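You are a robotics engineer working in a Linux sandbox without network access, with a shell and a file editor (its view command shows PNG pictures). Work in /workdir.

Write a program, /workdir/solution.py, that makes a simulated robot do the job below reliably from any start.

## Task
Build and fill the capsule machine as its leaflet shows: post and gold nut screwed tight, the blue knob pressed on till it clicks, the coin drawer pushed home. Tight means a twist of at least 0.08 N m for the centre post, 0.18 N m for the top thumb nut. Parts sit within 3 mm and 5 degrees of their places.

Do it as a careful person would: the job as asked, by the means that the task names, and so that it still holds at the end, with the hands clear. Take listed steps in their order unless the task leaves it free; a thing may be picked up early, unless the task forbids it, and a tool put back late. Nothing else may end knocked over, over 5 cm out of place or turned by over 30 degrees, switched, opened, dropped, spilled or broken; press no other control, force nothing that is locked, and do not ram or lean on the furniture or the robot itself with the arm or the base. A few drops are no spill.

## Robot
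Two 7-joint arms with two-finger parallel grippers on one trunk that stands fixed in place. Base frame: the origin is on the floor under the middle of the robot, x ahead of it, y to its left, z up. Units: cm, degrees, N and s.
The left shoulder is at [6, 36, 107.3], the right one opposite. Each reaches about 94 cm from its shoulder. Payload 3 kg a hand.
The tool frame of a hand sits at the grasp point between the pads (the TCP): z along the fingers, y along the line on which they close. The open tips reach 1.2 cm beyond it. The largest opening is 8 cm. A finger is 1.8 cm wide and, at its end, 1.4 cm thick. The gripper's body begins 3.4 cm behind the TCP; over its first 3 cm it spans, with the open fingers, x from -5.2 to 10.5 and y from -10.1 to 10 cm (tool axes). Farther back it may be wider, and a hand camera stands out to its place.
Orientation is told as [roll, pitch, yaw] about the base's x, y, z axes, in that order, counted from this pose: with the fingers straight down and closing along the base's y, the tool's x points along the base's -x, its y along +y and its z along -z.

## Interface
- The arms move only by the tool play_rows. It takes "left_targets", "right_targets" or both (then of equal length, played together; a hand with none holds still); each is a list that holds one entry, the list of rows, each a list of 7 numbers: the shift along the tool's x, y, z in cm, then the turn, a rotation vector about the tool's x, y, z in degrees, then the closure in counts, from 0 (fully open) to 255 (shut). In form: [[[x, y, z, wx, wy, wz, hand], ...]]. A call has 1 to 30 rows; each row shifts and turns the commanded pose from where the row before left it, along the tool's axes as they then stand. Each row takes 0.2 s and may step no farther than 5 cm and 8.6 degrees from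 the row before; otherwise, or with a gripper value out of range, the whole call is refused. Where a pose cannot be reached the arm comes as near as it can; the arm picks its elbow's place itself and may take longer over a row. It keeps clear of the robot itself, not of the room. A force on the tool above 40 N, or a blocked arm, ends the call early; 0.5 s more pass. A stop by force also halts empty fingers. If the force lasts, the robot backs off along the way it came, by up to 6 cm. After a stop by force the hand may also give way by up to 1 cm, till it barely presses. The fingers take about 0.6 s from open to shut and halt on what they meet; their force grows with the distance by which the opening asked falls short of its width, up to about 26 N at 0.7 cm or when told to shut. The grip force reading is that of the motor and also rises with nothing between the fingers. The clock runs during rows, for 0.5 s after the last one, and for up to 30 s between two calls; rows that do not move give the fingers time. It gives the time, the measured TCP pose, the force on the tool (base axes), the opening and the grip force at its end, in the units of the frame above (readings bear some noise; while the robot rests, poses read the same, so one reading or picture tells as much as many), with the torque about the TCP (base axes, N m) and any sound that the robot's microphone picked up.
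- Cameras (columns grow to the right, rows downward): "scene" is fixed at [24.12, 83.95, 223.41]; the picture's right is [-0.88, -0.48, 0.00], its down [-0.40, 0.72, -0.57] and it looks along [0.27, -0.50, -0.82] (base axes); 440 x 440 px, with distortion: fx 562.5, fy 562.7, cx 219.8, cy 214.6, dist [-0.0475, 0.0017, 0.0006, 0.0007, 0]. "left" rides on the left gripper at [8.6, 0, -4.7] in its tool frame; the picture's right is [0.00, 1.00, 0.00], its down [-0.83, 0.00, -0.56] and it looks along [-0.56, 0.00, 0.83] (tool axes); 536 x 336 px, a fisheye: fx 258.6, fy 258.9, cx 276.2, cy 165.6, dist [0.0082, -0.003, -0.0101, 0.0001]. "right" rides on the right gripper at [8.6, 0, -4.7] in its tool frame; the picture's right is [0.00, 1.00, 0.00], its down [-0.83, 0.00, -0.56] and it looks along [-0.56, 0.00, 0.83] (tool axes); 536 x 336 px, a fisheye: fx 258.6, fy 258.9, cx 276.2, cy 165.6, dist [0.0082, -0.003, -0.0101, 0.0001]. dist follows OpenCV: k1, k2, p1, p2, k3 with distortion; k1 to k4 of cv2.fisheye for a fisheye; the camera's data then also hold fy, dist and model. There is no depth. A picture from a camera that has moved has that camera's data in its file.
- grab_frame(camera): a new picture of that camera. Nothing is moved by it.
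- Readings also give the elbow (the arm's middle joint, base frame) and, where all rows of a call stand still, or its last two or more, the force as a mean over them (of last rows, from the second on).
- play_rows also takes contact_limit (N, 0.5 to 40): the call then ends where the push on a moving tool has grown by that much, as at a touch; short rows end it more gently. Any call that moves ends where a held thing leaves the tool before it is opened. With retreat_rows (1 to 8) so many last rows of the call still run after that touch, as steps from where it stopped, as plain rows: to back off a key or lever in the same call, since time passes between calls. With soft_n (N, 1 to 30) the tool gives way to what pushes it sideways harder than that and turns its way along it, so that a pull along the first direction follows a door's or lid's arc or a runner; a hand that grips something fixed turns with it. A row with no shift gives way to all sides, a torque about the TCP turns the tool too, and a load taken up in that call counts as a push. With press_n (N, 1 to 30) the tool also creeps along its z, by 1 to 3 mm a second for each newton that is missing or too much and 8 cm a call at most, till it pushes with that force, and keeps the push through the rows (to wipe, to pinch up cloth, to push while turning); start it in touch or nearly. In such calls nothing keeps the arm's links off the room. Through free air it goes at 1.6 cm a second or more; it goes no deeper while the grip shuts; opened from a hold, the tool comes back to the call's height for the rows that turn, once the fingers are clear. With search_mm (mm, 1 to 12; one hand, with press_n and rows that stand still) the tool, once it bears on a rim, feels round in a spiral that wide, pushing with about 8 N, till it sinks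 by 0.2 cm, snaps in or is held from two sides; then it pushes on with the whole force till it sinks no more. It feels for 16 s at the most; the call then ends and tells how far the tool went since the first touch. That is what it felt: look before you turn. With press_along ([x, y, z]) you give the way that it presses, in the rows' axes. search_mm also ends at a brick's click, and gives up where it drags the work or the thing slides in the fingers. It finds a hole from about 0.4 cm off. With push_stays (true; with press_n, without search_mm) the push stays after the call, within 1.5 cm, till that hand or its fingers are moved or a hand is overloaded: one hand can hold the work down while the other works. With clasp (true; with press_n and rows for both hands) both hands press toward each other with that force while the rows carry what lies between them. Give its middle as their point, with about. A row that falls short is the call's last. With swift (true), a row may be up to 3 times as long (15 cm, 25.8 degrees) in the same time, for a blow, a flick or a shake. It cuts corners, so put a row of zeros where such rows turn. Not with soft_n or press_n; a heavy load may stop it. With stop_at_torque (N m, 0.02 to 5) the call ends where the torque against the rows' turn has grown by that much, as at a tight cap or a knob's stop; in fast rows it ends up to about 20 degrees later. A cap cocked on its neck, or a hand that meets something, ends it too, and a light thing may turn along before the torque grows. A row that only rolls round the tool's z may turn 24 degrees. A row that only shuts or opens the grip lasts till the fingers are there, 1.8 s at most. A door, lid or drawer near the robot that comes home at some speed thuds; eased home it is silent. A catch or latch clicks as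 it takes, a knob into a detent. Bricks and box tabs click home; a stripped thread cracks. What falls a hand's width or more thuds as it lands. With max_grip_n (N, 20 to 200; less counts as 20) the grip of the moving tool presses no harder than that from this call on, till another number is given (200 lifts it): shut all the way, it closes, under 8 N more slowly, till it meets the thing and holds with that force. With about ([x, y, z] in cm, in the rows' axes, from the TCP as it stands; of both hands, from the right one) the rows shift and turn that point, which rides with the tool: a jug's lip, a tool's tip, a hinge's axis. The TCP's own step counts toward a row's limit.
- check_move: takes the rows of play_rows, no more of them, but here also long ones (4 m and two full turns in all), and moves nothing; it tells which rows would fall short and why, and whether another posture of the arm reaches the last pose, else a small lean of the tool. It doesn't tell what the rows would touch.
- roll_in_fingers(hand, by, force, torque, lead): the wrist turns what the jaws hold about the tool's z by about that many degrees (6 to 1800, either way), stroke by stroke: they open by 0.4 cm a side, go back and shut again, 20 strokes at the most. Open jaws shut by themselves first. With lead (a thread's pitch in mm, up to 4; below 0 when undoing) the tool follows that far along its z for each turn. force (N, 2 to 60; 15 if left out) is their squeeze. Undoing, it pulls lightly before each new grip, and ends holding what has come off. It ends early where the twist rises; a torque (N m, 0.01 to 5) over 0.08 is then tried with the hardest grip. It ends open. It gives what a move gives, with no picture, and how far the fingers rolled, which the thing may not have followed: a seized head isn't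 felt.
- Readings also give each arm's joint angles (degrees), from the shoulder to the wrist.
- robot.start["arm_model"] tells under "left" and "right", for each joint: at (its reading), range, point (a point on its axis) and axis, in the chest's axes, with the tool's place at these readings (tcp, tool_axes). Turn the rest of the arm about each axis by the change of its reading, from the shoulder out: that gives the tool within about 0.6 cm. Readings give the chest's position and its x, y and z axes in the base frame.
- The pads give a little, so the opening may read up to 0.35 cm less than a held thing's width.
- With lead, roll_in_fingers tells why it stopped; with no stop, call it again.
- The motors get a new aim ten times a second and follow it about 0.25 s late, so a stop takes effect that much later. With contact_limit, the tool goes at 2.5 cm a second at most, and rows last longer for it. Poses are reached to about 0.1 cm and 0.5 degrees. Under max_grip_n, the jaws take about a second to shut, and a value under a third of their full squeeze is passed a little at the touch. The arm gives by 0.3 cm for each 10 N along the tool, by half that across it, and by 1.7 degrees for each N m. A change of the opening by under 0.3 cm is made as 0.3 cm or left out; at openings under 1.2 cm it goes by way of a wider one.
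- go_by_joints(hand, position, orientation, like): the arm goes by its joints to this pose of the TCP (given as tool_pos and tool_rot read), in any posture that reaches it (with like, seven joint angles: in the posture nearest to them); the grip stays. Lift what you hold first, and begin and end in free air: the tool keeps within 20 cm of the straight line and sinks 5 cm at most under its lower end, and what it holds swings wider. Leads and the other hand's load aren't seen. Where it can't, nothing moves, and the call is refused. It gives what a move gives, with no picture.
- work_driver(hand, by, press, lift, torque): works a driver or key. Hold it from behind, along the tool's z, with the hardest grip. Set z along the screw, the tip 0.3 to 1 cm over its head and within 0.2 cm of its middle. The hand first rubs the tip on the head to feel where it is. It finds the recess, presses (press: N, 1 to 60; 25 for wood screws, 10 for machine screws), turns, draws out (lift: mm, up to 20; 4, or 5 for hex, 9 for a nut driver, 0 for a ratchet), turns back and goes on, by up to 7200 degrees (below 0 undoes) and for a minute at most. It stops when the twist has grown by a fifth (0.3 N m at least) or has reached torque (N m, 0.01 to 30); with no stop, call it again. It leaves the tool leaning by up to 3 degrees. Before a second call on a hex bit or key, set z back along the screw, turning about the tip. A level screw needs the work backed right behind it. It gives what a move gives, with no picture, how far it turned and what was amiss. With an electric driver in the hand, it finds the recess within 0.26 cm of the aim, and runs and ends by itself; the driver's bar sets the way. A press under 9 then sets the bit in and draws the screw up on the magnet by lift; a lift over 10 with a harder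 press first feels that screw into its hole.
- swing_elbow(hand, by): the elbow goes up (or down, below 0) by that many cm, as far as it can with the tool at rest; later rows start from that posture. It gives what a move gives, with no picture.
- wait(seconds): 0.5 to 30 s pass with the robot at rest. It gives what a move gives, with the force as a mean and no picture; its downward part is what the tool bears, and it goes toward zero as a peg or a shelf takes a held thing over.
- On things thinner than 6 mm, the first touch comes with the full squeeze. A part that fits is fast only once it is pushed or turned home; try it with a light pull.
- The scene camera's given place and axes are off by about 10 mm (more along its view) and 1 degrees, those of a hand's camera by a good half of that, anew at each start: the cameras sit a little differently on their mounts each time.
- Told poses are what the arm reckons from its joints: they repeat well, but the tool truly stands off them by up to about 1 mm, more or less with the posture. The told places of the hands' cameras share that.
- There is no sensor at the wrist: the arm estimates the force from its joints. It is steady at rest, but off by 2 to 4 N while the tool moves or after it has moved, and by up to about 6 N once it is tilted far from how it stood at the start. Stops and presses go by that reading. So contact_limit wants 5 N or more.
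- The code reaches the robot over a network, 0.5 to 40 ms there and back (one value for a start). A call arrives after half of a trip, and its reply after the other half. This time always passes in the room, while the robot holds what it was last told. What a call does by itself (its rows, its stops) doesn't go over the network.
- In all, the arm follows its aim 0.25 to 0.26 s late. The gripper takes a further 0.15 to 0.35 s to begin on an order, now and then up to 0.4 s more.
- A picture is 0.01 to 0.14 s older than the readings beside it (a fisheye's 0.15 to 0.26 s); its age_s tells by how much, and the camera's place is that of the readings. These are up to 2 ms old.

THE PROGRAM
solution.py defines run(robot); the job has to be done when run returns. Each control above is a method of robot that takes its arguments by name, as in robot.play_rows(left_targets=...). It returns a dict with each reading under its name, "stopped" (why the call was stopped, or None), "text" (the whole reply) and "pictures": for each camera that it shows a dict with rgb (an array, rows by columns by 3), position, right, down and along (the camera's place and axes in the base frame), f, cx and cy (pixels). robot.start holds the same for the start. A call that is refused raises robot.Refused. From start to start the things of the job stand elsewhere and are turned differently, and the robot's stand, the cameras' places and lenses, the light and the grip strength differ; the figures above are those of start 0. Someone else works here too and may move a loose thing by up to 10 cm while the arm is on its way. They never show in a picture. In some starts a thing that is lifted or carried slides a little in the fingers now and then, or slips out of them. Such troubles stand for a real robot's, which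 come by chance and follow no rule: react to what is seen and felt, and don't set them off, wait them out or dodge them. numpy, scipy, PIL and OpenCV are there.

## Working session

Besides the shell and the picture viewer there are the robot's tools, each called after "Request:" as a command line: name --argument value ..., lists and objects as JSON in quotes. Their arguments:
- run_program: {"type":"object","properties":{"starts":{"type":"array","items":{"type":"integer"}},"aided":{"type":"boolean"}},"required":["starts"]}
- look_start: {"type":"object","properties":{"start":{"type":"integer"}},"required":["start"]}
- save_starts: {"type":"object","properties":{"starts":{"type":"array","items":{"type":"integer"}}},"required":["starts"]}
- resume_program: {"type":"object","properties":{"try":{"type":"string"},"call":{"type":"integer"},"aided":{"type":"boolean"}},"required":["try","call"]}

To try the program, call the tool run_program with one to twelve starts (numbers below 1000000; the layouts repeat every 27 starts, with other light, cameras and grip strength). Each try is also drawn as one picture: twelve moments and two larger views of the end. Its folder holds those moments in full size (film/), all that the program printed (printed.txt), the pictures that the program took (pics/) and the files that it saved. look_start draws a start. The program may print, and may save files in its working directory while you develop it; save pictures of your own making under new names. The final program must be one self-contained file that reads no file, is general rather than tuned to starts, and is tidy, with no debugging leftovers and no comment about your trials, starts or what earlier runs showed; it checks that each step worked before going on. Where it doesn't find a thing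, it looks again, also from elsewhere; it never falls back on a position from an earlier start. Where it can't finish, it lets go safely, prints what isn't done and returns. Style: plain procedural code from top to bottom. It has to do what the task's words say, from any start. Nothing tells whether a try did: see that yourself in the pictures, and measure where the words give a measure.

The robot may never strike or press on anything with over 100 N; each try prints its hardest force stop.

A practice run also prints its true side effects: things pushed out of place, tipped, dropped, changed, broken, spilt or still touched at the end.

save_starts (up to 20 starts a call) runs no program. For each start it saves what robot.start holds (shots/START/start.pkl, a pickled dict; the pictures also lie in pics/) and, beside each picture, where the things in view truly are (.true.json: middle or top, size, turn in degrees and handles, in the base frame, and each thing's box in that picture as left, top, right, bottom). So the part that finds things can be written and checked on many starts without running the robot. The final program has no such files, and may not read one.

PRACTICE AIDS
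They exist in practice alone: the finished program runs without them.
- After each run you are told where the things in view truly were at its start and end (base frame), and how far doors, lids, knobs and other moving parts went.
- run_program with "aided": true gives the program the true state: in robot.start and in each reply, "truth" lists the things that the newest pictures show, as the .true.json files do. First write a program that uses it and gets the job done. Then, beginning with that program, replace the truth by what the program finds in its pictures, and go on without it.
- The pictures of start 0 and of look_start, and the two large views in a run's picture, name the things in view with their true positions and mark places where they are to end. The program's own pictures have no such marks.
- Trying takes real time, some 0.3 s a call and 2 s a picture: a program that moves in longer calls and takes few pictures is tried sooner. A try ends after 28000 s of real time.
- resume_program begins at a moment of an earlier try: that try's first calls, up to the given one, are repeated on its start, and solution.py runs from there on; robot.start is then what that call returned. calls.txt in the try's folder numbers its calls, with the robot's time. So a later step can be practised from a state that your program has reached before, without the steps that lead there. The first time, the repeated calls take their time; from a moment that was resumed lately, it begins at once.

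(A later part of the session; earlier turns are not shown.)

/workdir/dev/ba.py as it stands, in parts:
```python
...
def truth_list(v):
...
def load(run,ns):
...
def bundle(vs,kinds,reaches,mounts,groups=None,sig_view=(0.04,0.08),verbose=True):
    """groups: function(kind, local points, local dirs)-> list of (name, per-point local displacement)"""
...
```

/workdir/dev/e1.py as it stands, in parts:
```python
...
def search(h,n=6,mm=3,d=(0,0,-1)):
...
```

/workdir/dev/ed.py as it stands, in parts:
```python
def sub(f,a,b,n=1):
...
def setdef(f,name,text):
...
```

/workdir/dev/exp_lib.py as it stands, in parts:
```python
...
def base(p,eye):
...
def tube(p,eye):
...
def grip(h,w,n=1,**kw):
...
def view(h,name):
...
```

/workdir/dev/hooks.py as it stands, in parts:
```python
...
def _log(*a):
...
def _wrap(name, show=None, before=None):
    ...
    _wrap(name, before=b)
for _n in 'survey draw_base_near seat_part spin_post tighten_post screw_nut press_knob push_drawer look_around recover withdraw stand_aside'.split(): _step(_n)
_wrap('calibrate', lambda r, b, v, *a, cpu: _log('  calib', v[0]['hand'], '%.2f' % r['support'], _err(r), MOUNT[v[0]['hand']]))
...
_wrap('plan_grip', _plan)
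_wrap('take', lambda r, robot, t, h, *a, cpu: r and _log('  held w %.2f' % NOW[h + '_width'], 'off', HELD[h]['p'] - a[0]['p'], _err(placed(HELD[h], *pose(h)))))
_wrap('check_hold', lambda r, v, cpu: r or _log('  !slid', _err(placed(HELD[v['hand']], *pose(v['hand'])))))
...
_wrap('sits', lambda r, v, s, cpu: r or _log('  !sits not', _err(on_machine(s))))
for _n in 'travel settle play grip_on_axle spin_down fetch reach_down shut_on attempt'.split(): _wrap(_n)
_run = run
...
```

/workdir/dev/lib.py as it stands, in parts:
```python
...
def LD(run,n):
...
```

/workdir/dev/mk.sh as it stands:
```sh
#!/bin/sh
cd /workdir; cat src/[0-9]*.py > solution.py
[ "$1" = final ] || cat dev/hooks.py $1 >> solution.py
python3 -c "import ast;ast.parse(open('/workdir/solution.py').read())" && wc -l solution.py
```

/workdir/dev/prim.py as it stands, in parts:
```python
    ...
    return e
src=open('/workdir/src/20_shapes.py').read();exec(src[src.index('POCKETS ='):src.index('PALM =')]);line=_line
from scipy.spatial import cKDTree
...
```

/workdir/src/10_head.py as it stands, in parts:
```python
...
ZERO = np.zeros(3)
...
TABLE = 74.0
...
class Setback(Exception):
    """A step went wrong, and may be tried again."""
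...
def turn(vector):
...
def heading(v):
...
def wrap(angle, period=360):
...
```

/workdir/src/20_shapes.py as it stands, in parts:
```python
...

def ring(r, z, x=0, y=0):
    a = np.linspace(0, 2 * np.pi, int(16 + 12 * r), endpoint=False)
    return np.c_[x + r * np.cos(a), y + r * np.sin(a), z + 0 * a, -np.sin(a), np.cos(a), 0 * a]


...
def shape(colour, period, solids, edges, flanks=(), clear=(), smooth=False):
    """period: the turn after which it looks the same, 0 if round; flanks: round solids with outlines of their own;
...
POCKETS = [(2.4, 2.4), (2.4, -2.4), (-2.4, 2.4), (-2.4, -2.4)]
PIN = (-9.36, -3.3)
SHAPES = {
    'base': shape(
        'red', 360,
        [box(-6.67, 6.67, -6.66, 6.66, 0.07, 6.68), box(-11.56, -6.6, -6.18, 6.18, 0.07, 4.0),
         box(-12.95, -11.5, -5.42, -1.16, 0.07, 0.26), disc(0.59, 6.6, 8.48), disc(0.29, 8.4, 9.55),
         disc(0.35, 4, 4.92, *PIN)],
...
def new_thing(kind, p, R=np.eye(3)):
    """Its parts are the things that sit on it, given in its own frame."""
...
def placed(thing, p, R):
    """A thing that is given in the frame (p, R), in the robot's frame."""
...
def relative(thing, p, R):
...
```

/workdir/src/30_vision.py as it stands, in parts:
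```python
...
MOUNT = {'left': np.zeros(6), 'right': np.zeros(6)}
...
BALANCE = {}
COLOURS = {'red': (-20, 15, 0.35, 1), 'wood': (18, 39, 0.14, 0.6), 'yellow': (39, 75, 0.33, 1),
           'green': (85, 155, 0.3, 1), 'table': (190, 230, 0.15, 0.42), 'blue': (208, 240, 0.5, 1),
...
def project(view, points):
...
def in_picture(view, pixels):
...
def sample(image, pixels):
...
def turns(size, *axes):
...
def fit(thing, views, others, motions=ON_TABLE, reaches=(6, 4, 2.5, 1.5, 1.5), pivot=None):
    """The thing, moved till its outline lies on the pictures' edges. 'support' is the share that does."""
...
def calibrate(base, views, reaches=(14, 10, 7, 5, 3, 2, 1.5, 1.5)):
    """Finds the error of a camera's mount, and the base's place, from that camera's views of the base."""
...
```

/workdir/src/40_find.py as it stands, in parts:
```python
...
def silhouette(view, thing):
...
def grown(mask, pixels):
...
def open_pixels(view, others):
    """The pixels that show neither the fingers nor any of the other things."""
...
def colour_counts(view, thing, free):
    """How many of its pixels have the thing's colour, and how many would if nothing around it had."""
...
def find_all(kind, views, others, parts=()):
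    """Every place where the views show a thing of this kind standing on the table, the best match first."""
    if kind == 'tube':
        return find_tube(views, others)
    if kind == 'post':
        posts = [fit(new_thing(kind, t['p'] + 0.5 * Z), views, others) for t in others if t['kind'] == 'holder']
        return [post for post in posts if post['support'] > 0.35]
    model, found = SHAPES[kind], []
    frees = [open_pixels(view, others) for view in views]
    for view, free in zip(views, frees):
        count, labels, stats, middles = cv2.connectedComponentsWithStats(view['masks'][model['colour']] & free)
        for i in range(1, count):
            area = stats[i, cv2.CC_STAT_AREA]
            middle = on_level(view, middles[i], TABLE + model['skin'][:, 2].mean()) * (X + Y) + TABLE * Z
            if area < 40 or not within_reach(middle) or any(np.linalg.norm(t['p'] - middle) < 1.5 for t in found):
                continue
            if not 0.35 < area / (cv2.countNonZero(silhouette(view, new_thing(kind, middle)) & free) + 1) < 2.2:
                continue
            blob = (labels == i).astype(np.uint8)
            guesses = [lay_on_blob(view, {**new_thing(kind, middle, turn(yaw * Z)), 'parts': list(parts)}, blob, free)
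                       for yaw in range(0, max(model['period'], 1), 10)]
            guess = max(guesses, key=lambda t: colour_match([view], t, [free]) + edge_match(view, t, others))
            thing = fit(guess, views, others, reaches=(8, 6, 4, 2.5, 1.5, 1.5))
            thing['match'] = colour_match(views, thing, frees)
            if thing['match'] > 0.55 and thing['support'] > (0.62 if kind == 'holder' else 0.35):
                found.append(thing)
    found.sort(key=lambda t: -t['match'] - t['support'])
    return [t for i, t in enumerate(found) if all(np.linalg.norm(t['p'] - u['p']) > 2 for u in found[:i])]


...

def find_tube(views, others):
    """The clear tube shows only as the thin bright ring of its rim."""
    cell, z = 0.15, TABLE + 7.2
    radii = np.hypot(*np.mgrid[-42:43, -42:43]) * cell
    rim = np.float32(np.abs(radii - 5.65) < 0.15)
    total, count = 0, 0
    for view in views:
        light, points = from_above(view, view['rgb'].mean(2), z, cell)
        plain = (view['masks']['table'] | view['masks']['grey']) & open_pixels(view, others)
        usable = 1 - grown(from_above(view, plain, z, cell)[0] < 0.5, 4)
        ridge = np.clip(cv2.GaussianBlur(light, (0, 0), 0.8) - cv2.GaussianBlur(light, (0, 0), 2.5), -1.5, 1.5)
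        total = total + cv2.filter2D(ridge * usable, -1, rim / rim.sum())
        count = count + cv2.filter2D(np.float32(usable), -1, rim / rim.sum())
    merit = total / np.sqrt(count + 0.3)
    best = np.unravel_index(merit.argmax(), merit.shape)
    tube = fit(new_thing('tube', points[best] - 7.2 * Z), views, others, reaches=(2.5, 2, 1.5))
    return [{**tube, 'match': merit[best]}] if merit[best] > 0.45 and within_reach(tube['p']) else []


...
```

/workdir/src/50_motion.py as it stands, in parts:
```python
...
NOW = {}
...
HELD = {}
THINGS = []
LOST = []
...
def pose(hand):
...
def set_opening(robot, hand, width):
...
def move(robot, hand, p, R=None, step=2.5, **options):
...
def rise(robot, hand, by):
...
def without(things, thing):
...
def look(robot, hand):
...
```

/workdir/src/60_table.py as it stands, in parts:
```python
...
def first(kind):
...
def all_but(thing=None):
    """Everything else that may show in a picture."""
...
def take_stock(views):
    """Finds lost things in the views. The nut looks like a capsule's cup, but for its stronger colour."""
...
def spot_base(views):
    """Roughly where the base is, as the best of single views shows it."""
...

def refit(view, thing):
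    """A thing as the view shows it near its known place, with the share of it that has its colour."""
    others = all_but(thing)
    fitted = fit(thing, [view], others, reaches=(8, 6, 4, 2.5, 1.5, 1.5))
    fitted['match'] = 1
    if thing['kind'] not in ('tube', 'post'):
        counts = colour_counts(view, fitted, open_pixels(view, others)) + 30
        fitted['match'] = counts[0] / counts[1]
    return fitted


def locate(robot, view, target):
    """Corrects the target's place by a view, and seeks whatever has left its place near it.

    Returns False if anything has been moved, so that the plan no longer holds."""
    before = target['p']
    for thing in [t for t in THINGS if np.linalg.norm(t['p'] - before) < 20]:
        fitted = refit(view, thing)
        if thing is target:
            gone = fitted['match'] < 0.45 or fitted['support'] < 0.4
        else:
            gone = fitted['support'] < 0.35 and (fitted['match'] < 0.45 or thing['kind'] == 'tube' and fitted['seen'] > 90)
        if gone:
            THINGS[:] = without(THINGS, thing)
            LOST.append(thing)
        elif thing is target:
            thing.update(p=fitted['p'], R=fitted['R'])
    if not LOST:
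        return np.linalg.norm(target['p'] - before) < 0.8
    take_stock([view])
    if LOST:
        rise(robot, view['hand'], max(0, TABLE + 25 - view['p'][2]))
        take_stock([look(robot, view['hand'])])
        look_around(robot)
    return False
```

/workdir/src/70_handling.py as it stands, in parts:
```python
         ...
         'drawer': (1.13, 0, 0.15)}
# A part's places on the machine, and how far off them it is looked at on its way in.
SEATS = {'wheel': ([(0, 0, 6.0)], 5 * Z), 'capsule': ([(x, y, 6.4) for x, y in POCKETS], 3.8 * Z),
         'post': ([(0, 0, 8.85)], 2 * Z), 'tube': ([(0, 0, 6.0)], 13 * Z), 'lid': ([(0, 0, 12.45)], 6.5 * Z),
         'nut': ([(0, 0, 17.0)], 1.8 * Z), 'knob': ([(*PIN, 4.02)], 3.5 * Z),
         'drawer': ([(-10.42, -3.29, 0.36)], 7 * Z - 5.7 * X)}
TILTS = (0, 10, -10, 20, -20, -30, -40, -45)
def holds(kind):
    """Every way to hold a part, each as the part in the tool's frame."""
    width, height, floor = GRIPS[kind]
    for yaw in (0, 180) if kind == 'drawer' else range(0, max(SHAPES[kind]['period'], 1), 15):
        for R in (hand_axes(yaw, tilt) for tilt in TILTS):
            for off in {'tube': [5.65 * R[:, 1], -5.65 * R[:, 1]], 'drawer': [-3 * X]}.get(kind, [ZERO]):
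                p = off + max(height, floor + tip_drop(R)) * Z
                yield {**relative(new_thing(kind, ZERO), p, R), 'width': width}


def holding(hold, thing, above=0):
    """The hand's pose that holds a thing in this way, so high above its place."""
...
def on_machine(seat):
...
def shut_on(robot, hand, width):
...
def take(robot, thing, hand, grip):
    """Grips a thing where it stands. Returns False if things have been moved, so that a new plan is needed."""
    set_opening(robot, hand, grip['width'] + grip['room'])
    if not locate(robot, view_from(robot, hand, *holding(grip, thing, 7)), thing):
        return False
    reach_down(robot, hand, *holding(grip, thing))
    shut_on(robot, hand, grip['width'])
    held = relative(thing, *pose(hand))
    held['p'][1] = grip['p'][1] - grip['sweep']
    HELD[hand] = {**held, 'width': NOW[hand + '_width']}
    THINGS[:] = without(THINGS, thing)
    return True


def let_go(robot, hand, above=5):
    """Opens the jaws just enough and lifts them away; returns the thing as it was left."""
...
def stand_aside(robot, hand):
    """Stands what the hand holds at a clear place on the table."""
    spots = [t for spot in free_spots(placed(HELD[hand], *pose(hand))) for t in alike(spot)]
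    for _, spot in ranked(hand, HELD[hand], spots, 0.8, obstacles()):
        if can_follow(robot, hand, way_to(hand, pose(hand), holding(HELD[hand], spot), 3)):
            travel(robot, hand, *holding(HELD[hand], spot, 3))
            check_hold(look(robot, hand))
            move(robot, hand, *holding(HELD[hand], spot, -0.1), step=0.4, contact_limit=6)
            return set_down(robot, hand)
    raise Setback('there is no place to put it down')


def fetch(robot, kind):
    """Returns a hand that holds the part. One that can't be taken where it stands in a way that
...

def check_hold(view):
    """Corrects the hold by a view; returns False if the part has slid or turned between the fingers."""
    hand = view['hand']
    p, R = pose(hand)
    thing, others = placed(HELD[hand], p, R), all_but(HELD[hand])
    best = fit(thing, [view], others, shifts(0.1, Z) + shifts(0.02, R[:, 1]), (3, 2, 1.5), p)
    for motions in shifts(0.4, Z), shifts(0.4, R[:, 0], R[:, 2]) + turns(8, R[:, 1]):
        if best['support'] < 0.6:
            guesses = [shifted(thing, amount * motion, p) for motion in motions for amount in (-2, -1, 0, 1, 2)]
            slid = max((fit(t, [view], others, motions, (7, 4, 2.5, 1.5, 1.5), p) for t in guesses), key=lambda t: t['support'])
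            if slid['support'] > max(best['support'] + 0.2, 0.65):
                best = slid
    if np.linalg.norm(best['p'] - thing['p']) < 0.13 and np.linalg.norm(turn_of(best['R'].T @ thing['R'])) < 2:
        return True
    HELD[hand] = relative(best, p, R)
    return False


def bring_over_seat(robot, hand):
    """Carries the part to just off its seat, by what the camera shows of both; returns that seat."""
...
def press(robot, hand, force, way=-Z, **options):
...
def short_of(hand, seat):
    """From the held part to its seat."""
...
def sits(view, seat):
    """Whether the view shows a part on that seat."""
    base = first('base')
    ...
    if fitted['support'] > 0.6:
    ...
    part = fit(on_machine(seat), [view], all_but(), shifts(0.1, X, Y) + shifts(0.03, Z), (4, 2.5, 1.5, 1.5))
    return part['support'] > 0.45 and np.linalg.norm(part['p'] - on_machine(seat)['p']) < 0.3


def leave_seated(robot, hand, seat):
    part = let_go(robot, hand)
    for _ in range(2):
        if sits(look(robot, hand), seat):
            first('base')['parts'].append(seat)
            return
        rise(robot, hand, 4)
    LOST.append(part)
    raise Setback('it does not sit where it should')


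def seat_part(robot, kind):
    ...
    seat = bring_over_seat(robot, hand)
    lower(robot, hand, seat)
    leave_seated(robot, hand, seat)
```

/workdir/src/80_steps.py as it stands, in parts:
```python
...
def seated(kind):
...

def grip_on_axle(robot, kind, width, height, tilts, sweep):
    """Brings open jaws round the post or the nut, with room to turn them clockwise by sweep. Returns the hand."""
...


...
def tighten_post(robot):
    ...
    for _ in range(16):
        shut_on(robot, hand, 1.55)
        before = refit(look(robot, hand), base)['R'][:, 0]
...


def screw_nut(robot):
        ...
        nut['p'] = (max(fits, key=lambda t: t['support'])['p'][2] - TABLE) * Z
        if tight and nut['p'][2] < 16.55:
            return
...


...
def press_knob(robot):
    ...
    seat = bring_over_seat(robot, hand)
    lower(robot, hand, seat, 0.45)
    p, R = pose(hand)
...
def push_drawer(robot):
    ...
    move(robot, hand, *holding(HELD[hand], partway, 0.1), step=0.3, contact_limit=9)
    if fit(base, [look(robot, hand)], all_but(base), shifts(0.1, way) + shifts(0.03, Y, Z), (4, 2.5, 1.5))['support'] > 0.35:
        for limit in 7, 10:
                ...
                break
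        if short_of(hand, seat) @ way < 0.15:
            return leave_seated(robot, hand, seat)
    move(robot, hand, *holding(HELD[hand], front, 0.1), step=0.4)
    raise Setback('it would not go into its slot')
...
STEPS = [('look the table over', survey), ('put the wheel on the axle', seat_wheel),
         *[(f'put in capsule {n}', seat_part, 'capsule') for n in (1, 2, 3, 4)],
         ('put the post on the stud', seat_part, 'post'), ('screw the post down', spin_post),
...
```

```bash
cd /workdir; cat dev/ba.py; cat /tmp/b3.py | head -40
```

```text
exec(open('/workdir/dev/lib.py').read())
import scipy.sparse as sp, scipy.sparse.linalg as spl
def truth_list(v):
    out=[]
    for t in v['truth'] or []:
        if t['name'] not in KIND: continue
        k=KIND[t['name']];R=turn((t['yaw']+90)*Z);p=np.array(t['centre'])-R@MID[k]
        on=abs(p[2]-(74.5 if k=='post' else 74))<0.12
        if on: p[2]=74.5 if k=='post' else 74
        out.append({**new_thing(k,p,R),'key':(k,tuple(t['centre']),t['yaw']),'on':on,'tilt':t['tilt']})
    return out
def load(run,ns):
    vs=[]
    for n in ns:
        BALANCE.clear()
        v=LD(run,n); v['p']=v['p']-LEVEL[v['hand']]*Z; v['run']=run.split('_')[1]; v['n']=n; v['things']=truth_list(v); v['mount0']=MOUNT[v['hand']].copy(); v['level0']=LEVEL[v['hand']]
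        vs.append(v)
    return vs
def bundle(vs,kinds,reaches,mounts,groups=None,sig_view=(0.04,0.08),verbose=True):
    """groups: function(kind, local points, local dirs)-> list of (name, per-point local displacement)"""
    P={}
    val=lambda k,n: P.setdefault(k,np.zeros(n))
    for reach in reaches:
        cols={};prior=[];cur=[];rows=[];offs=[];ws=[];info=[]
        def col(k,sig):
            if k not in cols:
                cols[k]=len(prior);prior.extend(sig);cur.extend(val(k,len(sig)))
            return cols[k]
        n0=0;I=[];Jx=[];V=[]
        for v in vs:
            mk=('m',v['run'],v['hand']);P.setdefault(mk,mounts[mk[1:]].copy());MOUNT[v['hand']]=P[mk]
            vk=('v',v['run'],v['n'],id(v));d=val(vk,6);lk=('l',v['run'],v['hand'])
            w={**v,'p':v['p']+d[:3]+val(lk,3),'R':turn(d[3:])@v['R']};v['fit']=w
            ths=[shifted(t,np.r_[val(('t',v['run'],t['key']),4)[:3],0,0,val(('t',v['run'],t['key']),4)[3]],t['p']) for t in v['things']];v['ths']=ths
            eye,axes=camera(w)
            for t in ths:
                if t['kind'] not in kinds or t['tilt']>1 or np.linalg.norm(t['p']-eye)>45: continue
                pts,ac,off,wt=match_edges(w,t,without(ths,t),reach)
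                if len(pts)<3: continue
                blocks=[(col(mk,[1,1,1,2,2,2]),-slopes(w,pts,ac,shifts(1,*axes.T)+turns(1,*axes.T),eye)),
                        (col(vk,[sig_view[0]]*3+[sig_view[1]]*3),-slopes(w,pts,ac,shifts(1,X,Y,Z)+turns(1,X,Y,Z),w['p'])),
                        (col(lk,[.1,.1,.1]),-slopes(w,pts,ac,shifts(1,X,Y,Z),w['p'])),
                        (col(('t',v['run'],t['key']),[.03,.03,.003 if t['on'] else .04,.3]),slopes(w,pts,ac,shifts(1,X,Y,Z)+turns(1,Z),t['p']))]
                for c,B in blocks:
                    for j in range(B.shape[1]): I.append(n0+np.arange(len(pts)));Jx.append(np.full(len(pts),c+j));V.append(B[:,j])
                offs.append(off);ws.append(wt);info+= [(v,t,n0,len(pts),pts,ac)];n0+=len(pts)
        J=sp.csr_matrix((np.concatenate(V),(np.concatenate(I),np.concatenate(Jx))),shape=(n0,len(prior)))
        off=np.concatenate(offs);wt=np.concatenate(ws);pr=1/np.array(prior)**2;cur=np.array(cur);step=np.zeros(len(prior))
        for _ in range(6):
            ww=wt/(1+((J@step-off)/(0.25*reach))**2)/0.5
            step=spl.spsolve((J.T@sp.diags(ww)@J+sp.diags(pr)).tocsc(),J.T@(ww*off)-pr*cur)
        for k,c in cols.items(): P[k]=P[k]+step[c:c+len(P[k])]
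        res=off-J@step
        if verbose: print(reach,n0,'med',np.median(np.abs(res[wt>.3])).round(3))
    return P,info,res,wt
exec(open('/workdir/dev/prim.py').read())
vs=load('016_start1',range(1,72))+load('017_start1',range(1,11))+load('016_start12',range(1,30))
m={(v['run'],v['hand']):v['mount0'] for v in vs}
M=pickle.load(open('/workdir/dev/mounts.pkl','rb'))
for s in range(2,12):
    BALANCE.clear();LEVEL.update(left=0,right=0)
    vs+=survey_views(s)
    for h in M[s]: m[('s%d'%s,h)]=M[s][h]
kinds=[k for k in SHAPES]
P,info,res,wt=bundle(vs,kinds,(4,2.5,2,2),m)
prim_report(info,res,wt,sys.argv[1:] or kinds)
print({k[1:]:P[k][2].round(2).item() for k in P if k[0]=='l'})
```

```bash
cd /workdir; cat > /tmp/a.py <<'E'
exec(open('/workdir/dev/ba.py').read())
s=sys.argv[1]; run='022_start'+s
N=len(glob.glob(f'/workdir/runs/{run}/v*.pkl'))
vs=load(run,range(1,min(N,70)+1))
m={}
for v in vs: m[(v['run'],v['hand'])]=v['mount0']
P,info,res,wt=bundle(vs,list(SHAPES),(4,2.5,2,1.5),m,verbose=False)
for h in ('right','left'):
    print(s,h,'used',m[('start'+s,h)],'best',P[('m','start'+s,h)],'diff',m[('start'+s,h)]-P[('m','start'+s,h)],'lev',P[('l','start'+s,h)],'%.2f'%[v['level0'] for v in vs if v['hand']==h][-1])
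pickle.dump({h:(P[('m','start'+s,h)],P[('l','start'+s,h)]) for h in ('left','right')},open(f'/tmp/best{s}.pkl','wb'))
E
nproc; for s in 2 3 4 5 6 7 8 9 10 11 12; do OMP_NUM_THREADS=1 python3 /tmp/a.py $s > /tmp/o$s.txt & done; wait; for s in 2 3 4 5 6 7 8 9 10 11 12; do cat /tmp/o$s.txt | sed -E 's/used \[[^]]*\] //'; done
```

```text
2
2 right best [-0.43  0.78  0.3  -0.    0.3  -0.02] diff [ 0.03 -0.03  0.02 -0.05 -0.04 -0.03] lev [-0.01  0.01 -0.03] 0.03
2 left best [-0.17  0.17  0.86  0.23 -0.64  0.32] diff [-0.01  0.03  0.01  0.02  0.01  0.02] lev [0.03 0.06 0.02] 0.06
3 right best [-0.31 -0.45  0.5  -0.6   0.16 -0.22] diff [ 0.04 -0.    0.01 -0.01 -0.12  0.06] lev [-0.05  0.06 -0.05] -0.02
3 left best [ 0.11 -0.83  0.5  -0.3   0.05  0.26] diff [-0.03 -0.02  0.03 -0.09  0.07  0.01] lev [0.02 0.01 0.01] 0.05
4 right best [-0.72  0.57  0.71 -0.61 -0.32 -0.71] diff [ 0.06  0.    0.01  0.01 -0.08 -0.02] lev [ 0.01 -0.   -0.  ] 0.05
4 left best [ 0.16 -0.02  0.06 -0.6   0.26  0.2 ] diff [-0.06 -0.06  0.03 -0.13  0.12 -0.17] lev [ 0.05  0.04 -0.02] 0.00
5 right best [-0.13  0.26 -0.42 -0.61 -0.05  0.08] diff [ 0.08 -0.02 -0.01 -0.02 -0.19 -0.02] lev [-0.04  0.03 -0.06] -0.03
5 left best [ 0.47  0.78 -0.22 -0.48  0.57 -0.27] diff [-0.1   0.04  0.03  0.1   0.17 -0.02] lev [-0.09 -0.04 -0.1 ] -0.04
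6 right best [ 0.32 -0.27 -0.14 -0.37  0.33  0.08] diff [ 0.09 -0.01  0.06  0.06 -0.23  0.18] lev [0.01 0.04 0.02] 0.08
6 left best [-0.26  0.41  1.56 -0.14 -0.26  0.1 ] diff [-0.02 -0.03 -0.04 -0.14 -0.01  0.04] lev [-0.01 -0.07  0.07] 0.07
7 right best [-0.22 -0.51  1.   -0.65  0.25 -0.13] diff [ 0.05  0.01 -0.05 -0.08 -0.07 -0.06] lev [-0.03 -0.05 -0.04] 0.04
7 left best [-0.78  0.25  0.69  0.68 -0.36 -0.56] diff [-0.03 -0.04  0.02 -0.07  0.06  0.07] lev [-0.05  0.01 -0.02] 0.03
8 right best [-0.07 -0.06  0.67 -0.45  0.21  0.28] diff [ 0.01 -0.   -0.   -0.    0.   -0.12] lev [-0.    0.01  0.01] 0.04
8 left best [ 0.04  0.04  1.   -0.2  -0.06 -0.8 ] diff [-0.    0.01 -0.02 -0.05 -0.03 -0.04] lev [-0.02 -0.03  0.06] 0.05
9 right best [-0.47 -0.07 -0.76  0.02 -0.06 -0.26] diff [ 0.06 -0.02  0.02 -0.03 -0.14 -0.09] lev [-0.01  0.01  0.01] 0.05
9 left best [-0.58 -0.37 -0.32 -0.09  0.88 -0.13] diff [-0.08  0.01  0.02  0.04  0.17 -0.05] lev [-0.04 -0.02 -0.04] 0.00
10 right best [-0.11  0.02 -0.63  0.21 -0.13  0.23] diff [ 0.01 -0.    0.02 -0.02  0.   -0.06] lev [-0.01 -0.   -0.  ] 0.04
10 left best [ 0.33 -0.51  0.36 -0.46 -0.3   0.44] diff [-0.01  0.03  0.02  0.02  0.03  0.04] lev [-0.06 -0.06 -0.05] -0.02
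11 right best [ 0.24 -0.26  0.26  0.45 -0.04 -0.4 ] diff [ 0.06 -0.02  0.04 -0.06 -0.17 -0.13] lev [ 0.01  0.03 -0.05] -0.00
11 left best [ 0.3   0.23  0.54 -0.25 -0.74 -0.19] diff [-0.07  0.01  0.02  0.02  0.15  0.01] lev [-0.04 -0.04 -0.06] -0.00
```

```bash
cd /workdir; cat > /tmp/a.py <<'E'
exec(open('/workdir/dev/ba.py').read())
for s in [2,3,4,5,6,7,8,9,10,11,12]:
    run=f'022_start{s}'; N=len(glob.glob(f'/workdir/runs/{run}/v*.pkl'))
    D={}
    for n in range(16,min(N,60),2):
        v=LD(run,n); ths=truth_list(v); h=v['hand']
        hue,st,li=cv2.split(cv2.cvtColor(cv2.GaussianBlur(v['rgb'],(0,0),0.8)*BALANCE[h],cv2.COLOR_RGB2HSV)); hue=(hue+60)%360-60
        for t in ths:
            if t['kind'] in('capsule','nut','holder') and t['on']:
                m=cv2.erode(silhouette(v,t),np.ones((3,3),np.uint8))&open_pixels(v,without(ths,t))>0
                if m.sum()>100: D.setdefault((t['kind'],h),[]).append(np.r_[np.percentile(hue[m],[15,50,85]),np.percentile(st[m],[15,50,85])])
    print(s,*[f"{k[0][:3]}{k[1][0]} h%.0f/%.0f/%.0f s%.2f/%.2f/%.2f |"%(np.min(d,0)[0],np.median(d,0)[1],np.max(d,0)[2],np.min(d,0)[3],np.median(d,0)[4],np.max(d,0)[5]) for k,d in sorted(D.items()) if k in (('capsule','right'),('nut','left'),('holder','left'))])
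E
python3 /tmp/a.py
```

```text
2 capr h39/43/45 s0.47/0.57/0.82 | holl h31/33/35 s0.24/0.39/0.42 | nutl h35/43/50 s0.58/0.72/0.77 |
3 capr h37/42/45 s0.41/0.60/0.84 | holl h30/33/35 s0.33/0.43/0.46 | nutl h40/43/50 s0.60/0.72/0.76 |
4 capr h39/41/44 s0.41/0.60/0.82 |
5 capr h37/43/45 s0.43/0.57/0.85 | holl h31/33/34 s0.35/0.40/0.44 | nutl h42/44/52 s0.54/0.70/0.74 |
6 capr h35/42/45 s0.38/0.62/0.86 | holl h29/32/212 s0.04/0.36/0.46 | nutl h39/43/212 s0.21/0.71/0.77 |
7 capr h3/42/45 s0.38/0.57/0.83 | holl h30/32/207 s0.05/0.41/0.47 | nutl h38/44/214 s0.19/0.67/0.76 |
8 capr h36/42/45 s0.44/0.58/0.82 | holl h30/31/34 s0.37/0.43/0.47 | nutl h41/42/50 s0.61/0.73/0.75 |
9 capr h38/42/45 s0.46/0.60/0.85 | holl h31/32/33 s0.35/0.43/0.46 | nutl h38/43/191 s0.07/0.70/0.76 |
10 capr h30/40/45 s0.37/0.52/0.84 | holl h31/32/39 s0.12/0.42/0.46 | nutl h40/42/53 s0.32/0.71/0.76 |
11 capr h40/43/45 s0.48/0.61/0.88 | holl h31/33/34 s0.37/0.42/0.46 | nutl h41/44/92 s0.08/0.72/0.77 |
12 capr h39/42/45 s0.47/0.60/0.80 | holl h30/32/34 s0.26/0.41/0.46 | nutl h38/42/52 s0.51/0.71/0.80 |
```

```bash
cd /workdir; cat > /tmp/a.py <<'E'
exec(open('/workdir/dev/ba.py').read())
rng=np.random.default_rng(0)
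def rim_contrast(view,tube,others):
    light=view['rgb'].mean(2)
    plain=cv2.erode((view['masks']['table']&open_pixels(view,others)).astype(np.uint8),np.ones((5,5),np.uint8))
    radii=np.array([5.1,5.25,5.55,5.65,5.75,6.05,6.2])
    pts=ring(1,0)[:,:3] ; a=np.linspace(0,2*np.pi,180,endpoint=False); pts=np.c_[np.cos(a),np.sin(a),0*a]
    pix=project(view,tube['p']+7.2*Z+radii[:,None,None]*pts)
    ok=(sample(plain.astype(np.float32),pix)>0.5).all(0)&in_picture(view,pix).all(0)
    v=sample(light,pix)[:,ok]
    if ok.sum()<20: return None,ok.sum(),0
    r=v[2:5].mean(0)-v[[0,1,5,6]].mean(0)
    return np.median(r),ok.sum(),np.median(r)/(r.std()/ok.sum()**.5)
for s in [2,3,5,6,7,8,9,10,11,12]:
    run=f'022_start{s}'; N=len(glob.glob(f'/workdir/runs/{run}/v*.pkl'));A=[];B=[]
    for n in range(16,min(N,66)):
        v=LD(run,n); ths=truth_list(v); h=v['hand']
        for t in ths:
            if t['kind']=='tube' and t['on'] and np.linalg.norm(t['p']-v['p'])<25:
                oth=without(ths,t)
                f=fit(t,[v],oth,reaches=(8,6,4,2.5,1.5,1.5)); c=rim_contrast(v,f,oth)
                if c[0] is not None: A.append((c[0],c[1],f['support'],np.linalg.norm(f['p']-t['p'])))
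                for k in range(2):
                    g={**t,'p':t['p']+turn(rng.uniform(0,360)*Z)@X*rng.uniform(2,10)}
                    f=fit(g,[v],oth,reaches=(8,6,4,2.5,1.5,1.5)); c=rim_contrast(v,f,oth)
                    if c[0] is not None and np.linalg.norm(f['p']-t['p'])>1: B.append((c[0],c[1],f['support']))
    A=np.array(A);B=np.array(B)
    if len(A): print(s,len(A),'true',np.sort(A[:,0])[[0,len(A)//2,-1]],'sup',A[:,2].min().round(2),'err',A[:,3].max().round(2),'| false',np.sort(B[:,0])[-3:],'sup',B[:,2].max().round(2))
E
python3 /tmp/a.py
```

```text
2 1 true [9.25 9.25 9.25] sup 0.94 err 0.09 | false [0.03 0.34] sup 0.57
3 2 true [ 8.4  14.26 14.26] sup 0.95 err 0.06 | false [0.29 0.48 0.62] sup 0.78
5 3 true [ 1.5  12.62 22.25] sup 0.91 err 0.56 | false [0.08 0.52 0.55] sup 0.53
6 7 true [ 6.66  7.51 11.72] sup 0.8 err 0.09 | false [0.46 0.93 1.03] sup 0.83
7 4 true [5.09 5.75 6.62] sup 0.83 err 0.09 | false [0.47 0.59 0.9 ] sup 0.7
8 1 true [8.27 8.27 8.27] sup 0.98 err 0.04 | false [-0.18 -0.12  0.46] sup 0.56
9 7 true [4.   7.15 7.93] sup 0.9 err 0.11 | false [0.42 0.43 0.5 ] sup 0.75
10 9 true [5.14 7.84 8.59] sup 0.79 err 0.23 | false [0.32 0.32 0.35] sup 0.41
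11 1 true [10.24 10.24 10.24] sup 0.98 err 0.11 | false [-0.28 -0.23  0.25] sup 0.56
12 2 true [ 7.06 11.52 11.52] sup 0.98 err 0.13 | false [-0.1   0.14  0.15] sup 0.42
```

```bash
cd /workdir; cat > /tmp/a.py <<'E'
exec(open('/workdir/dev/ba.py').read())
import re
R_={}
for s in map(int,sys.argv[1:]):
    run=f'022_start{s}'; N=len(glob.glob(f'/workdir/runs/{run}/v*.pkl'))
    log=open(f'/workdir/runs/{run}/log.txt').read().split('\n')
    cal={};ns=[]
    for l in log:
        m=re.search(r'look (\d+) (\w+)',l)
        if m: ns.append((int(m.group(1)),m.group(2)))
        m=re.search(r'calib (\w+)',l)
        if m: cal[m.group(1)]=[n for n,h in ns if h==m.group(1)][-(7 if m.group(1)=='right' else 8):]
    vs=load(run,range(max(cal['left'])+1,N+1))
    best=pickle.load(open(f'/tmp/best{s}.pkl','rb'))
    for h in cal:
        mine=[v for v in vs if v['hand']==h]
        if not mine: continue
        cv=load(run,cal[h]); b=[t for t in cv[2]['things'] if t['kind']=='base'][0]
        var={'used':(mine[0]['mount0'],mine[0]['level0']),'best':(best[h][0],best[h][1][2])}
        MOUNT[h]=mine[0]['mount0'].copy(); sv=shifts
        def shifts(size,*a): return sv(1e-4 if size==0.03 else size,*a)
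        calibrate({**b,'p':b['p']*[1,1,0]+74*Z},cv,(3,2,1.5,1.5)); shifts=sv
        var['zero']=(MOUNT[h].copy(),0)
        for name,(mt,lv) in var.items():
            MOUNT[h]=mt
            for v in mine:
                w={**v,'p':v['p']+lv*Z}
                for t in v['things']:
                    d=w['p']-t['p']
                    if t['on'] and t['kind'] not in('post','holder') and np.linalg.norm(d[:2])<7 and (6<d[2]<12 and v['opening']>3.5 or t['kind']=='base'):
                        f=fit(t,[w],without(v['things'],t),reaches=(4,2.5,1.5,1.5))
                        if f['seen']>35: R_.setdefault((name,t['kind']=='base'),[]).append(np.linalg.norm(f['p']-t['p']))
pickle.dump(R_,open('/tmp/ev%s.pkl'%sys.argv[1],'wb'))
E
export OMP_NUM_THREADS=1; python3 /tmp/a.py 2 3 4 5 6 & python3 /tmp/a.py 7 8 9 10 11 12; wait; python3 -c "
import pickle,numpy as np
a,b=[pickle.load(open('/tmp/ev%d.pkl'%i,'rb')) for i in (2,7)]
for k in sorted(a,key=lambda k:k[::-1]):
    e=np.array(a[k]+b[k]); print(k,len(e),np.percentile(e,[50,90,98]).round(3))"
```

```text
Traceback (most recent call last):
  File "/tmp/a.py", line 14, in <module>
    best=pickle.load(open(f'/tmp/best{s}.pkl','rb'))
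                     ~~~~^^^^^^^^^^^^^^^^^^^^^^^^^^
FileNotFoundError: [Errno 2] No such file or directory: '/tmp/best12.pkl'
Traceback (most recent call last):
  File "<string>", line 3, in <module>
    a,b=[pickle.load(open('/tmp/ev%d.pkl'%i,'rb')) for i in (2,7)]
                     ~~~~^^^^^^^^^^^^^^^^^^^^^^^^
FileNotFoundError: [Errno 2] No such file or directory: '/tmp/ev7.pkl'
```

```bash
cd /workdir; export OMP_NUM_THREADS=1; python3 /tmp/a.py 7 8 9 10 11; python3 -c "
import pickle,numpy as np
a,b=[pickle.load(open('/tmp/ev%d.pkl'%i,'rb')) for i in (2,7)]
for k in sorted(a,key=lambda k:k[::-1]):
    e=np.array(a[k]+b[k]); print(k,len(e),np.percentile(e,[50,90,98]).round(3))"
```

```text
('best', False) 81 [0.065 0.127 0.141]
('used', False) 81 [0.07  0.137 0.215]
('zero', False) 81 [0.072 0.151 0.205]
('best', True) 366 [0.072 0.114 0.153]
('used', True) 366 [0.081 0.13  0.16 ]
('zero', True) 366 [0.082 0.141 0.165]
```

```bash
cd /workdir; cat > /tmp/a.py <<'E'
exec(open('/workdir/dev/ba.py').read())
import re
for s in [2,3,4,5,6,7,8,9,10,11,12]:
    run=f'022_start{s}'; out=[]
    for l in open(f'/workdir/runs/{run}/log.txt'):
        m=re.search(r'look (\d+)',l)
        if m: n=int(m.group(1))
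        if 'seated capsule' in l or 'seated wheel' in l:
            v=LD(run,n); base=first('base'); ths=truth_list(v)
            caps=[t for t in ths if t['kind']=='capsule' and not t['on']]
            w=[t for t in ths if t['kind']=='wheel'][0]; b=[t for t in ths if t['kind']=='base'][0]
            true=wrap(heading(w['R'][:,0])-heading(b['R'][:,0]),90)
            B=fit({**base,'parts':[relative(t,base['p'],base['R']) for t in caps+[w]]},[v],[])
            W=placed(new_thing('wheel',6*Z),B['p'],B['R'])
            f=fit(W,[v],[{**B,'parts':[]}]+caps,turns(4,Z)+shifts(0.05,X,Y))
            out.append('%d:%.1f(%.2f)'%(true,wrap(heading(f['R'][:,0])-heading(B['R'][:,0]),90),f['support']))
    print(s,*out)
E
python3 /tmp/a.py
```

```text
2 -1:-1.0(0.79) -1:-0.5(0.88) 0:1.5(0.86) 0:0.6(0.88) 1:0.1(0.88)
3 -1:-0.3(0.81) 0:0.9(0.81) -1:-0.8(0.90) -1:-0.6(0.89) -1:-1.7(0.84)
4 -1:-0.4(0.77) -1:-0.2(0.86) 0:0.9(0.81)
5 1:0.2(0.79) 0:0.1(0.86) 0:-0.7(0.86) 1:0.2(0.80) 1:0.3(0.83)
6 0:0.6(0.84) 0:0.2(0.91) 0:-0.4(0.85) 2:3.7(0.88) 2:1.8(0.89)
7 0:0.1(0.52) -1:-0.3(0.45) 4:3.2(0.50) -5:-5.1(0.62) -3:-2.5(0.59)
8 0:-0.0(0.79) 0:-0.3(0.90) -2:-3.4(0.87) 0:-1.5(0.82) 0:-0.4(0.85)
9 0:0.0(0.90) 0:0.5(0.94) 1:0.3(0.86) 1:0.8(0.88) 1:0.3(0.90)
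10 0:0.7(0.65) 0:0.1(0.87) 0:-0.9(0.90)
11 0:-0.7(0.77) 0:-0.6(0.94) 0:-0.4(0.91) 0:-0.0(0.87) 0:0.7(0.87)
12 0:-0.1(0.86) 0:0.1(0.91) 0:0.5(0.79) 0:0.4(0.87) 0:-0.3(0.83)
```

```bash
cd /workdir; cat dev/ed.py; cat > /tmp/ed1.py <<'E'
exec(open('/workdir/dev/ed.py').read())
sub('30_vision', "'wood': (18, 39, 0.14, 0.6), 'yellow': (39, 75, 0.33, 1)", "'wood': (18, 39, 0.14, 0.6), 'yellow': (35.5, 75, 0.33, 1)")
sub('40_find', "thing['support'] > (0.62 if kind == 'holder' else 0.35):", "thing['support'] > {'holder': 0.62, 'base': 0.1}.get(kind, 0.35):")
sub('40_find', "def find_tube(views, others):", '''def rim_contrast(view, tube, others):
    """By how much the tube's rim is brighter than the table to both sides of it; None if too little of it shows."""
    plain = 1 - grown(view['masks']['table'] & open_pixels(view, others) == 0, 2)
    radii = 5.1, 5.25, 5.55, 5.65, 5.75, 6.05, 6.2
    pixels = project(view, np.array([tube['p'] + ring(1, 7.2, count=180)[:, :3] * [r, r, 1] for r in radii]))
    light = sample(view['rgb'].mean(2), pixels)[:, sample(plain, pixels).all(0)]
    return np.median(light[2:5].mean(0) - light[[0, 1, 5, 6]].mean(0)) if light.shape[1] >= 20 else None


def find_tube(views, others):''')
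sub('20_shapes', '''def ring(r, z, x=0, y=0):
    a = np.linspace(0, 2 * np.pi, int(16 + 12 * r), endpoint=False)''', '''def ring(r, z, x=0, y=0, count=None):
    a = np.linspace(0, 2 * np.pi, count or int(16 + 12 * r), endpoint=False)''')
setdef('60_table', 'refit', '''def refit(view, thing):
    """A thing as the view shows it near its known place, with how well its colour matches there."""
    others = all_but(thing)
    fitted = {**fit(thing, [view], others, reaches=(8, 6, 4, 2.5, 1.5, 1.5)), 'match': 1}
    if thing['kind'] == 'tube':
        contrast = rim_contrast(view, fitted, others)
        if contrast is not None:
            fitted['match'] = fitted['support'] = contrast / 4.5
    elif thing['kind'] != 'post':
        counts = colour_counts(view, fitted, open_pixels(view, others)) + 30
        fitted['match'] = counts[0] / counts[1]
    return fitted


def lose(thing):
    THINGS[:] = without(THINGS, thing)
    LOST.append(thing)''')
sub('60_table', '''            gone = fitted['match'] < 0.45 or fitted['support'] < 0.4
        else:
            gone = fitted['support'] < 0.35 and (fitted['match'] < 0.45 or thing['kind'] == 'tube' and fitted['seen'] > 90)
        if gone:
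            THINGS[:] = without(THINGS, thing)
            LOST.append(thing)
''', '''            gone = fitted['support'] < 0.4 or fitted['match'] + fitted['support'] < 1
        else:
            gone = fitted['support'] < 0.3 and fitted['match'] < 0.45
        if gone:
            lose(thing)
''')
sub('70_handling', '''# A part's places on the machine, and how far off them it is looked at on its way in.
SEATS = {'wheel': ([(0, 0, 6.0)], 5 * Z), 'capsule': ([(x, y, 6.4) for x, y in POCKETS], 3.8 * Z),
         'post': ([(0, 0, 8.85)], 2 * Z), 'tube': ([(0, 0, 6.0)], 13 * Z), 'lid': ([(0, 0, 12.45)], 6.5 * Z),
         'nut': ([(0, 0, 17.0)], 1.8 * Z), 'knob': ([(*PIN, 4.02)], 3.5 * Z),
         'drawer': ([(-10.42, -3.29, 0.36)], 7 * Z - 5.7 * X)}''', '''# A part's places on the machine, how far off them it is looked at on its way in, and how far short of them
# it may seem to be when it is in: about half of what it is short when it stands on a rim.
SEATS = {'wheel': ([(0, 0, 6.0)], 5 * Z, 0.45), 'capsule': ([(x, y, 6.4) for x, y in POCKETS], 3.8 * Z, 0.4),
         'post': ([(0, 0, 8.85)], 2 * Z, 0.35), 'tube': ([(0, 0, 6.0)], 13 * Z, 0.3),
         'lid': ([(0, 0, 12.45)], 6.5 * Z, 0.35), 'nut': ([(0, 0, 17.0)], 1.8 * Z, 0.22),
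         'knob': ([(*PIN, 4.02)], 3.5 * Z, 0.45), 'drawer': ([(-10.42, -3.29, 0.36)], 7 * Z - 5.7 * X, 0.15)}''')
sub('70_handling', '''            for off in {'tube': [5.65 * R[:, 1], -5.65 * R[:, 1]], 'drawer': [-3 * X]}.get(kind, [ZERO]):
''', '''            walls = [side * 5.65 * R[:, 1] - 0.28 * R[:, 2] * (X + Y) for side in (1, -1)]
            for off in {'tube': walls, 'drawer': [-3 * X]}.get(kind, [ZERO]):
''')
setdef('70_handling', 'shut_on', '''def shut_on(robot, hand, width, thing):
    """Shuts the jaws on a part of that width. If they don't find it, the thing has to be sought again."""
    set_opening(robot, hand, 0)
    if abs(NOW[hand + '_width'] - width) > 0.25:
        set_opening(robot, hand, max(width, NOW[hand + '_width']) + 1)
        lose(thing)
        raise Setback('the fingers did not close on it as they should')''')
sub('70_handling', '''    shut_on(robot, hand, grip['width'])
    held = relative(thing, *pose(hand))
    held['p'][1] = grip['p'][1] - grip['sweep']
    HELD[hand] = {**held, 'width': NOW[hand + '_width']}
    THINGS[:] = without(THINGS, thing)
    return True
''', '''    shut_on(robot, hand, grip['width'], thing)
    THINGS[:] = without(THINGS, thing)
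    p, R = pose(hand)
    held = HELD[hand] = {**relative(thing, p, R), 'width': NOW[hand + '_width']}
    held['p'][1] = grip['p'][1] - grip['sweep']
    seen = fit(placed(held, p, R), [look(robot, hand)], all_but(held), shifts(0.06, X, Y, Z), (4, 2.5, 1.5, 1.5))
    held['seems off'] = relative(seen, p, R)['p'] - held['p']
    return True
''')
setdef('70_handling', 'check_hold', '''def check_hold(view):
    """Compares the hold with how it looked at first; corrects it and returns False if the part has slid."""
    held, (p, R) = HELD[view['hand']], pose(view['hand'])
    thing = placed({**held, 'p': held['p'] + held['seems off']}, p, R)
    fits = [fit({**thing, 'p': thing['p'] - drop * Z}, [view], all_but(held), shifts(0.1, Z) + shifts(0.02, X, Y), (2.5, 1.5, 1.5))
            for drop in (0, 0.2, 0.4, 0.6, 0.8, -0.2, -0.4)]
    best = max(fits, key=lambda t: t['support'] + 0.15 * (t is fits[0]))
    slide = best['p'][2] - thing['p'][2]
    if abs(slide) < 0.12 or best['support'] < 0.5:
        return True
    held['p'] = held['p'] + slide * R[2]
    return False''')
setdef('70_handling', 'lower', '''def check_machine(view, motions):
    """Makes sure that the machine still stands where it stood."""
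    base = first('base')
    fitted = fit(base, [view], all_but(base), motions, (4, 2.5, 1.5))
    return fitted['support'] > 0.3 or fitted['seen'] < 40


def touch_down(robot, hand, depth):
    """Lowers the hand by about that much, till what it holds bears on something."""
    z = pose(hand)[0][2] - depth
    for beyond, step in (0.2, 0.4), (1.0, 0.15):
        if move(robot, hand, np.r_[pose(hand)[0][:2], z - beyond], step=step, contact_limit=6):
            return
    raise Setback('there was nothing to bear it')


def lower(robot, hand, seat):
    """Lowers the held part on to its seat, and feels for the way in where it meets a rim."""
    slack = SEATS[seat['kind']][2]
    for _ in range(3):
        touch_down(robot, hand, -short_of(hand, seat)[2])
        view = look(robot, hand)
        if not check_machine(view, shifts(0.2, X, Y) + shifts(0.03, Z)):
            raise Setback('the machine has been moved')
        if abs(short_of(hand, seat)[2]) > slack and check_hold(view) and short_of(hand, seat)[2] < 0:
            press(robot, hand, 6, search_mm=3)
        if np.linalg.norm(short_of(hand, seat)[:2]) > 0.55:
            break
        if -slack < short_of(hand, seat)[2] < 0.5:
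            return
    rise(robot, hand, SEATS[seat['kind']][1][2])
    stand_aside(robot, hand)
    raise Setback('it would not go down on to its seat')''')
sub('70_handling', '''            move(robot, hand, *holding(HELD[hand], spot, -0.1), step=0.4, contact_limit=6)
''', '''            touch_down(robot, hand, placed(HELD[hand], *pose(hand))['p'][2] - TABLE)
''')
sub('80_steps', "shut_on(robot, hand, 1.55)", "shut_on(robot, hand, 1.55, base)")
sub('80_steps', "nut['p'][2] < 16.55", "nut['p'][2] < 16.7")
sub('80_steps', "lower(robot, hand, seat, 0.45)", "lower(robot, hand, seat)")
sub('80_steps', "    if fit(base, [look(robot, hand)], all_but(base), shifts(0.1, way) + shifts(0.03, Y, Z), (4, 2.5, 1.5))['support'] > 0.35:", "    if check_machine(look(robot, hand), shifts(0.1, way) + shifts(0.03, Y, Z)):")
sub('80_steps', "        if short_of(hand, seat) @ way < 0.15:", "        if short_of(hand, seat) @ way < SEATS['drawer'][2]:")
sub('80_steps', "def grip_on_axle(", '''def wheel_askew(view):
    """By how much the wheel's pockets are turned from standing square to the base."""
    base, wheel = first('base'), seated('wheel')
    rest = {**base, 'parts': without(base['parts'], wheel)}
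    fitted = fit(on_machine(wheel), [view], [rest], turns(4, Z) + shifts(0.05, X, Y))
    return wrap(heading(fitted['R'][:, 0]) - heading(base['R'][:, 0]), 90) if fitted['support'] > 0.45 else 0


def seat_capsule(robot):
    """Puts a capsule in a pocket. If that has turned the wheel, it turns the wheel back by this capsule."""
    hand = fetch(robot, 'capsule')
    seat = bring_over_seat(robot, hand)
    lower(robot, hand, seat)
    (p, R), width = pose(hand), HELD[hand]['width']
    view = leave_seated(robot, hand, seat)
    for _ in range(3):
        askew, axle = wheel_askew(view), first('base')['p']
        if abs(askew) < 2.2:
            return
        move(robot, hand, p, R, step=0.5, contact_limit=8)
        set_opening(robot, hand, 0)
        p = axle + turn(-(askew + np.sign(askew)) * Z) @ (p - axle)
        move(robot, hand, p, R, step=0.1)
        set_opening(robot, hand, width + 0.8)
        rise(robot, hand, 5)
        view = look(robot, hand)


def grip_on_axle(''')
setdef('70_handling', 'leave_seated', '''def leave_seated(robot, hand, seat):
    """Lets the part go, and returns a view that shows it on its seat."""
    part = let_go(robot, hand)
    for _ in range(2):
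        view = look(robot, hand)
        if sits(view, seat):
            first('base')['parts'].append(seat)
            return view
        rise(robot, hand, 4)
    LOST.append(part)
    raise Setback('it does not sit where it should')''')
sub('70_handling', "np.linalg.norm(part['p'] - on_machine(seat)['p']) < 0.3", "np.linalg.norm(part['p'] - on_machine(seat)['p']) < 0.45")
sub('80_steps', "(f'put in capsule {n}', seat_part, 'capsule')", "(f'put in capsule {n}', seat_capsule)")
sub('80_steps', "            return leave_seated(robot, hand, seat)\n", "            leave_seated(robot, hand, seat)\n            return\n")
E
python3 /tmp/ed1.py && dev/mk.sh && python3 dev/undef.py
```

```text
def sub(f,a,b,n=1):
    f='/workdir/src/'+f if '/' not in f else f
    s=open(f).read(); assert a in s,(f,a); open(f,'w').write(s.replace(a,b) if n==0 else s.replace(a,b,n))
def setdef(f,name,text):
    import re
    f='/workdir/src/'+f
    s=open(f).read(); i=s.index('def %s('%name); m=re.search(r'\n\n\n(?=\S)|\n*\Z',s[i:]); 
    rest=s[i+m.end():]
    open(f,'w').write(s[:i]+(text.strip('\n')+'\n\n\n' if text.strip() else '')+rest)Traceback (most recent call last):
  File "/tmp/ed1.py", line 2, in <module>
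    sub('30_vision', "'wood': (18, 39, 0.14, 0.6), 'yellow': (39, 75, 0.33, 1)", "'wood': (18, 39, 0.14, 0.6), 'yellow': (35.5, 75, 0.33, 1)")
    ~~~^^^^^^^^^^^^^^^^^^^^^^^^^^^^^^^^^^^^^^^^^^^^^^^^^^^^^^^^^^^^^^^^^^^^^^^^^^^^^^^^^^^^^^^^^^^^^^^^^^^^^^^^^^^^^^^^^^^^^^^^^^^^^^^^^^^^^^^
  File "<string>", line 3, in sub
FileNotFoundError: [Errno 2] No such file or directory: '/workdir/src/30_vision'
```

```bash
cd /workdir; sed -i "s|f='/workdir/src/'+f if '/' not in f else f|f='/workdir/src/'+f.replace('.py','')+'.py' if '/' not in f else f|; s|    f='/workdir/src/'+f\$|    f='/workdir/src/'+f.replace('.py','')+'.py'|" dev/ed.py; cp -r src src_022; python3 /tmp/ed1.py && dev/mk.sh && python3 dev/undef.py
```

```text
1553 solution.py
undefined []
unused ['lean']
dup set()
long [311, 455, 1076, 1206, 1267, 1343]
```

```bash
cd /workdir; python3 - <<'E'
exec(open('/workdir/dev/ed.py').read())
H='/workdir/dev/hooks.py'
sub(H,"seat_part spin_post","seat_part seat_capsule spin_post")
sub(H,"""'off', HELD[h]['p'] - a[0]['p'], _err""","""'seems', HELD[h]['seems off'], 'sup %.2f/%d' % _TRUTH['fit'], _err""")
sub(H,"for _n in 'travel settle","""_wrap('fit', lambda r, *a, cpu: _TRUTH.update(fit=(r['support'], r['seen'])))
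_wrap('wheel_askew', lambda r, v, cpu: _log('  askew %.1f sup %.2f' % (r, _TRUTH['fit'][0])))
_wrap('check_machine', lambda r, *a, cpu: _log('  machine' if r else '  !machine', 'sup %.2f/%d' % _TRUTH['fit']))
for _n in 'touch_down travel settle""")
E
dev/mk.sh; cat > /tmp/a.py <<'E'
exec(open('/workdir/dev/lib.py').read())
vs=[LD('022_start0',n) for n in range(1,6)]
f,b=spot_base(vs[2:3]),spot_base(vs[4:]); base={**b,'p':(b['p']+f['p'])/2}; c=calibrate(base,vs); print(c['p'],c['support'],MOUNT)
v=LD('022_start9',50); print(refit(v,first('tube'))['match'])
vs=[LD('022_start10',n) for n in range(31,38)]; take_stock(vs); print(LOST,THINGS[-1]['p'])
E
python3 /tmp/a.py
```

```text
1556 solution.py
[78.11 -5.94 73.97] 0.9379686434901159 {'left': array([0., 0., 0., 0., 0., 0.]), 'right': array([-0.35, -0.49, -0.9 , -1.03,  0.31, -0.06])}
0.006040785
[] [63.19 -8.32 74.  ]
```

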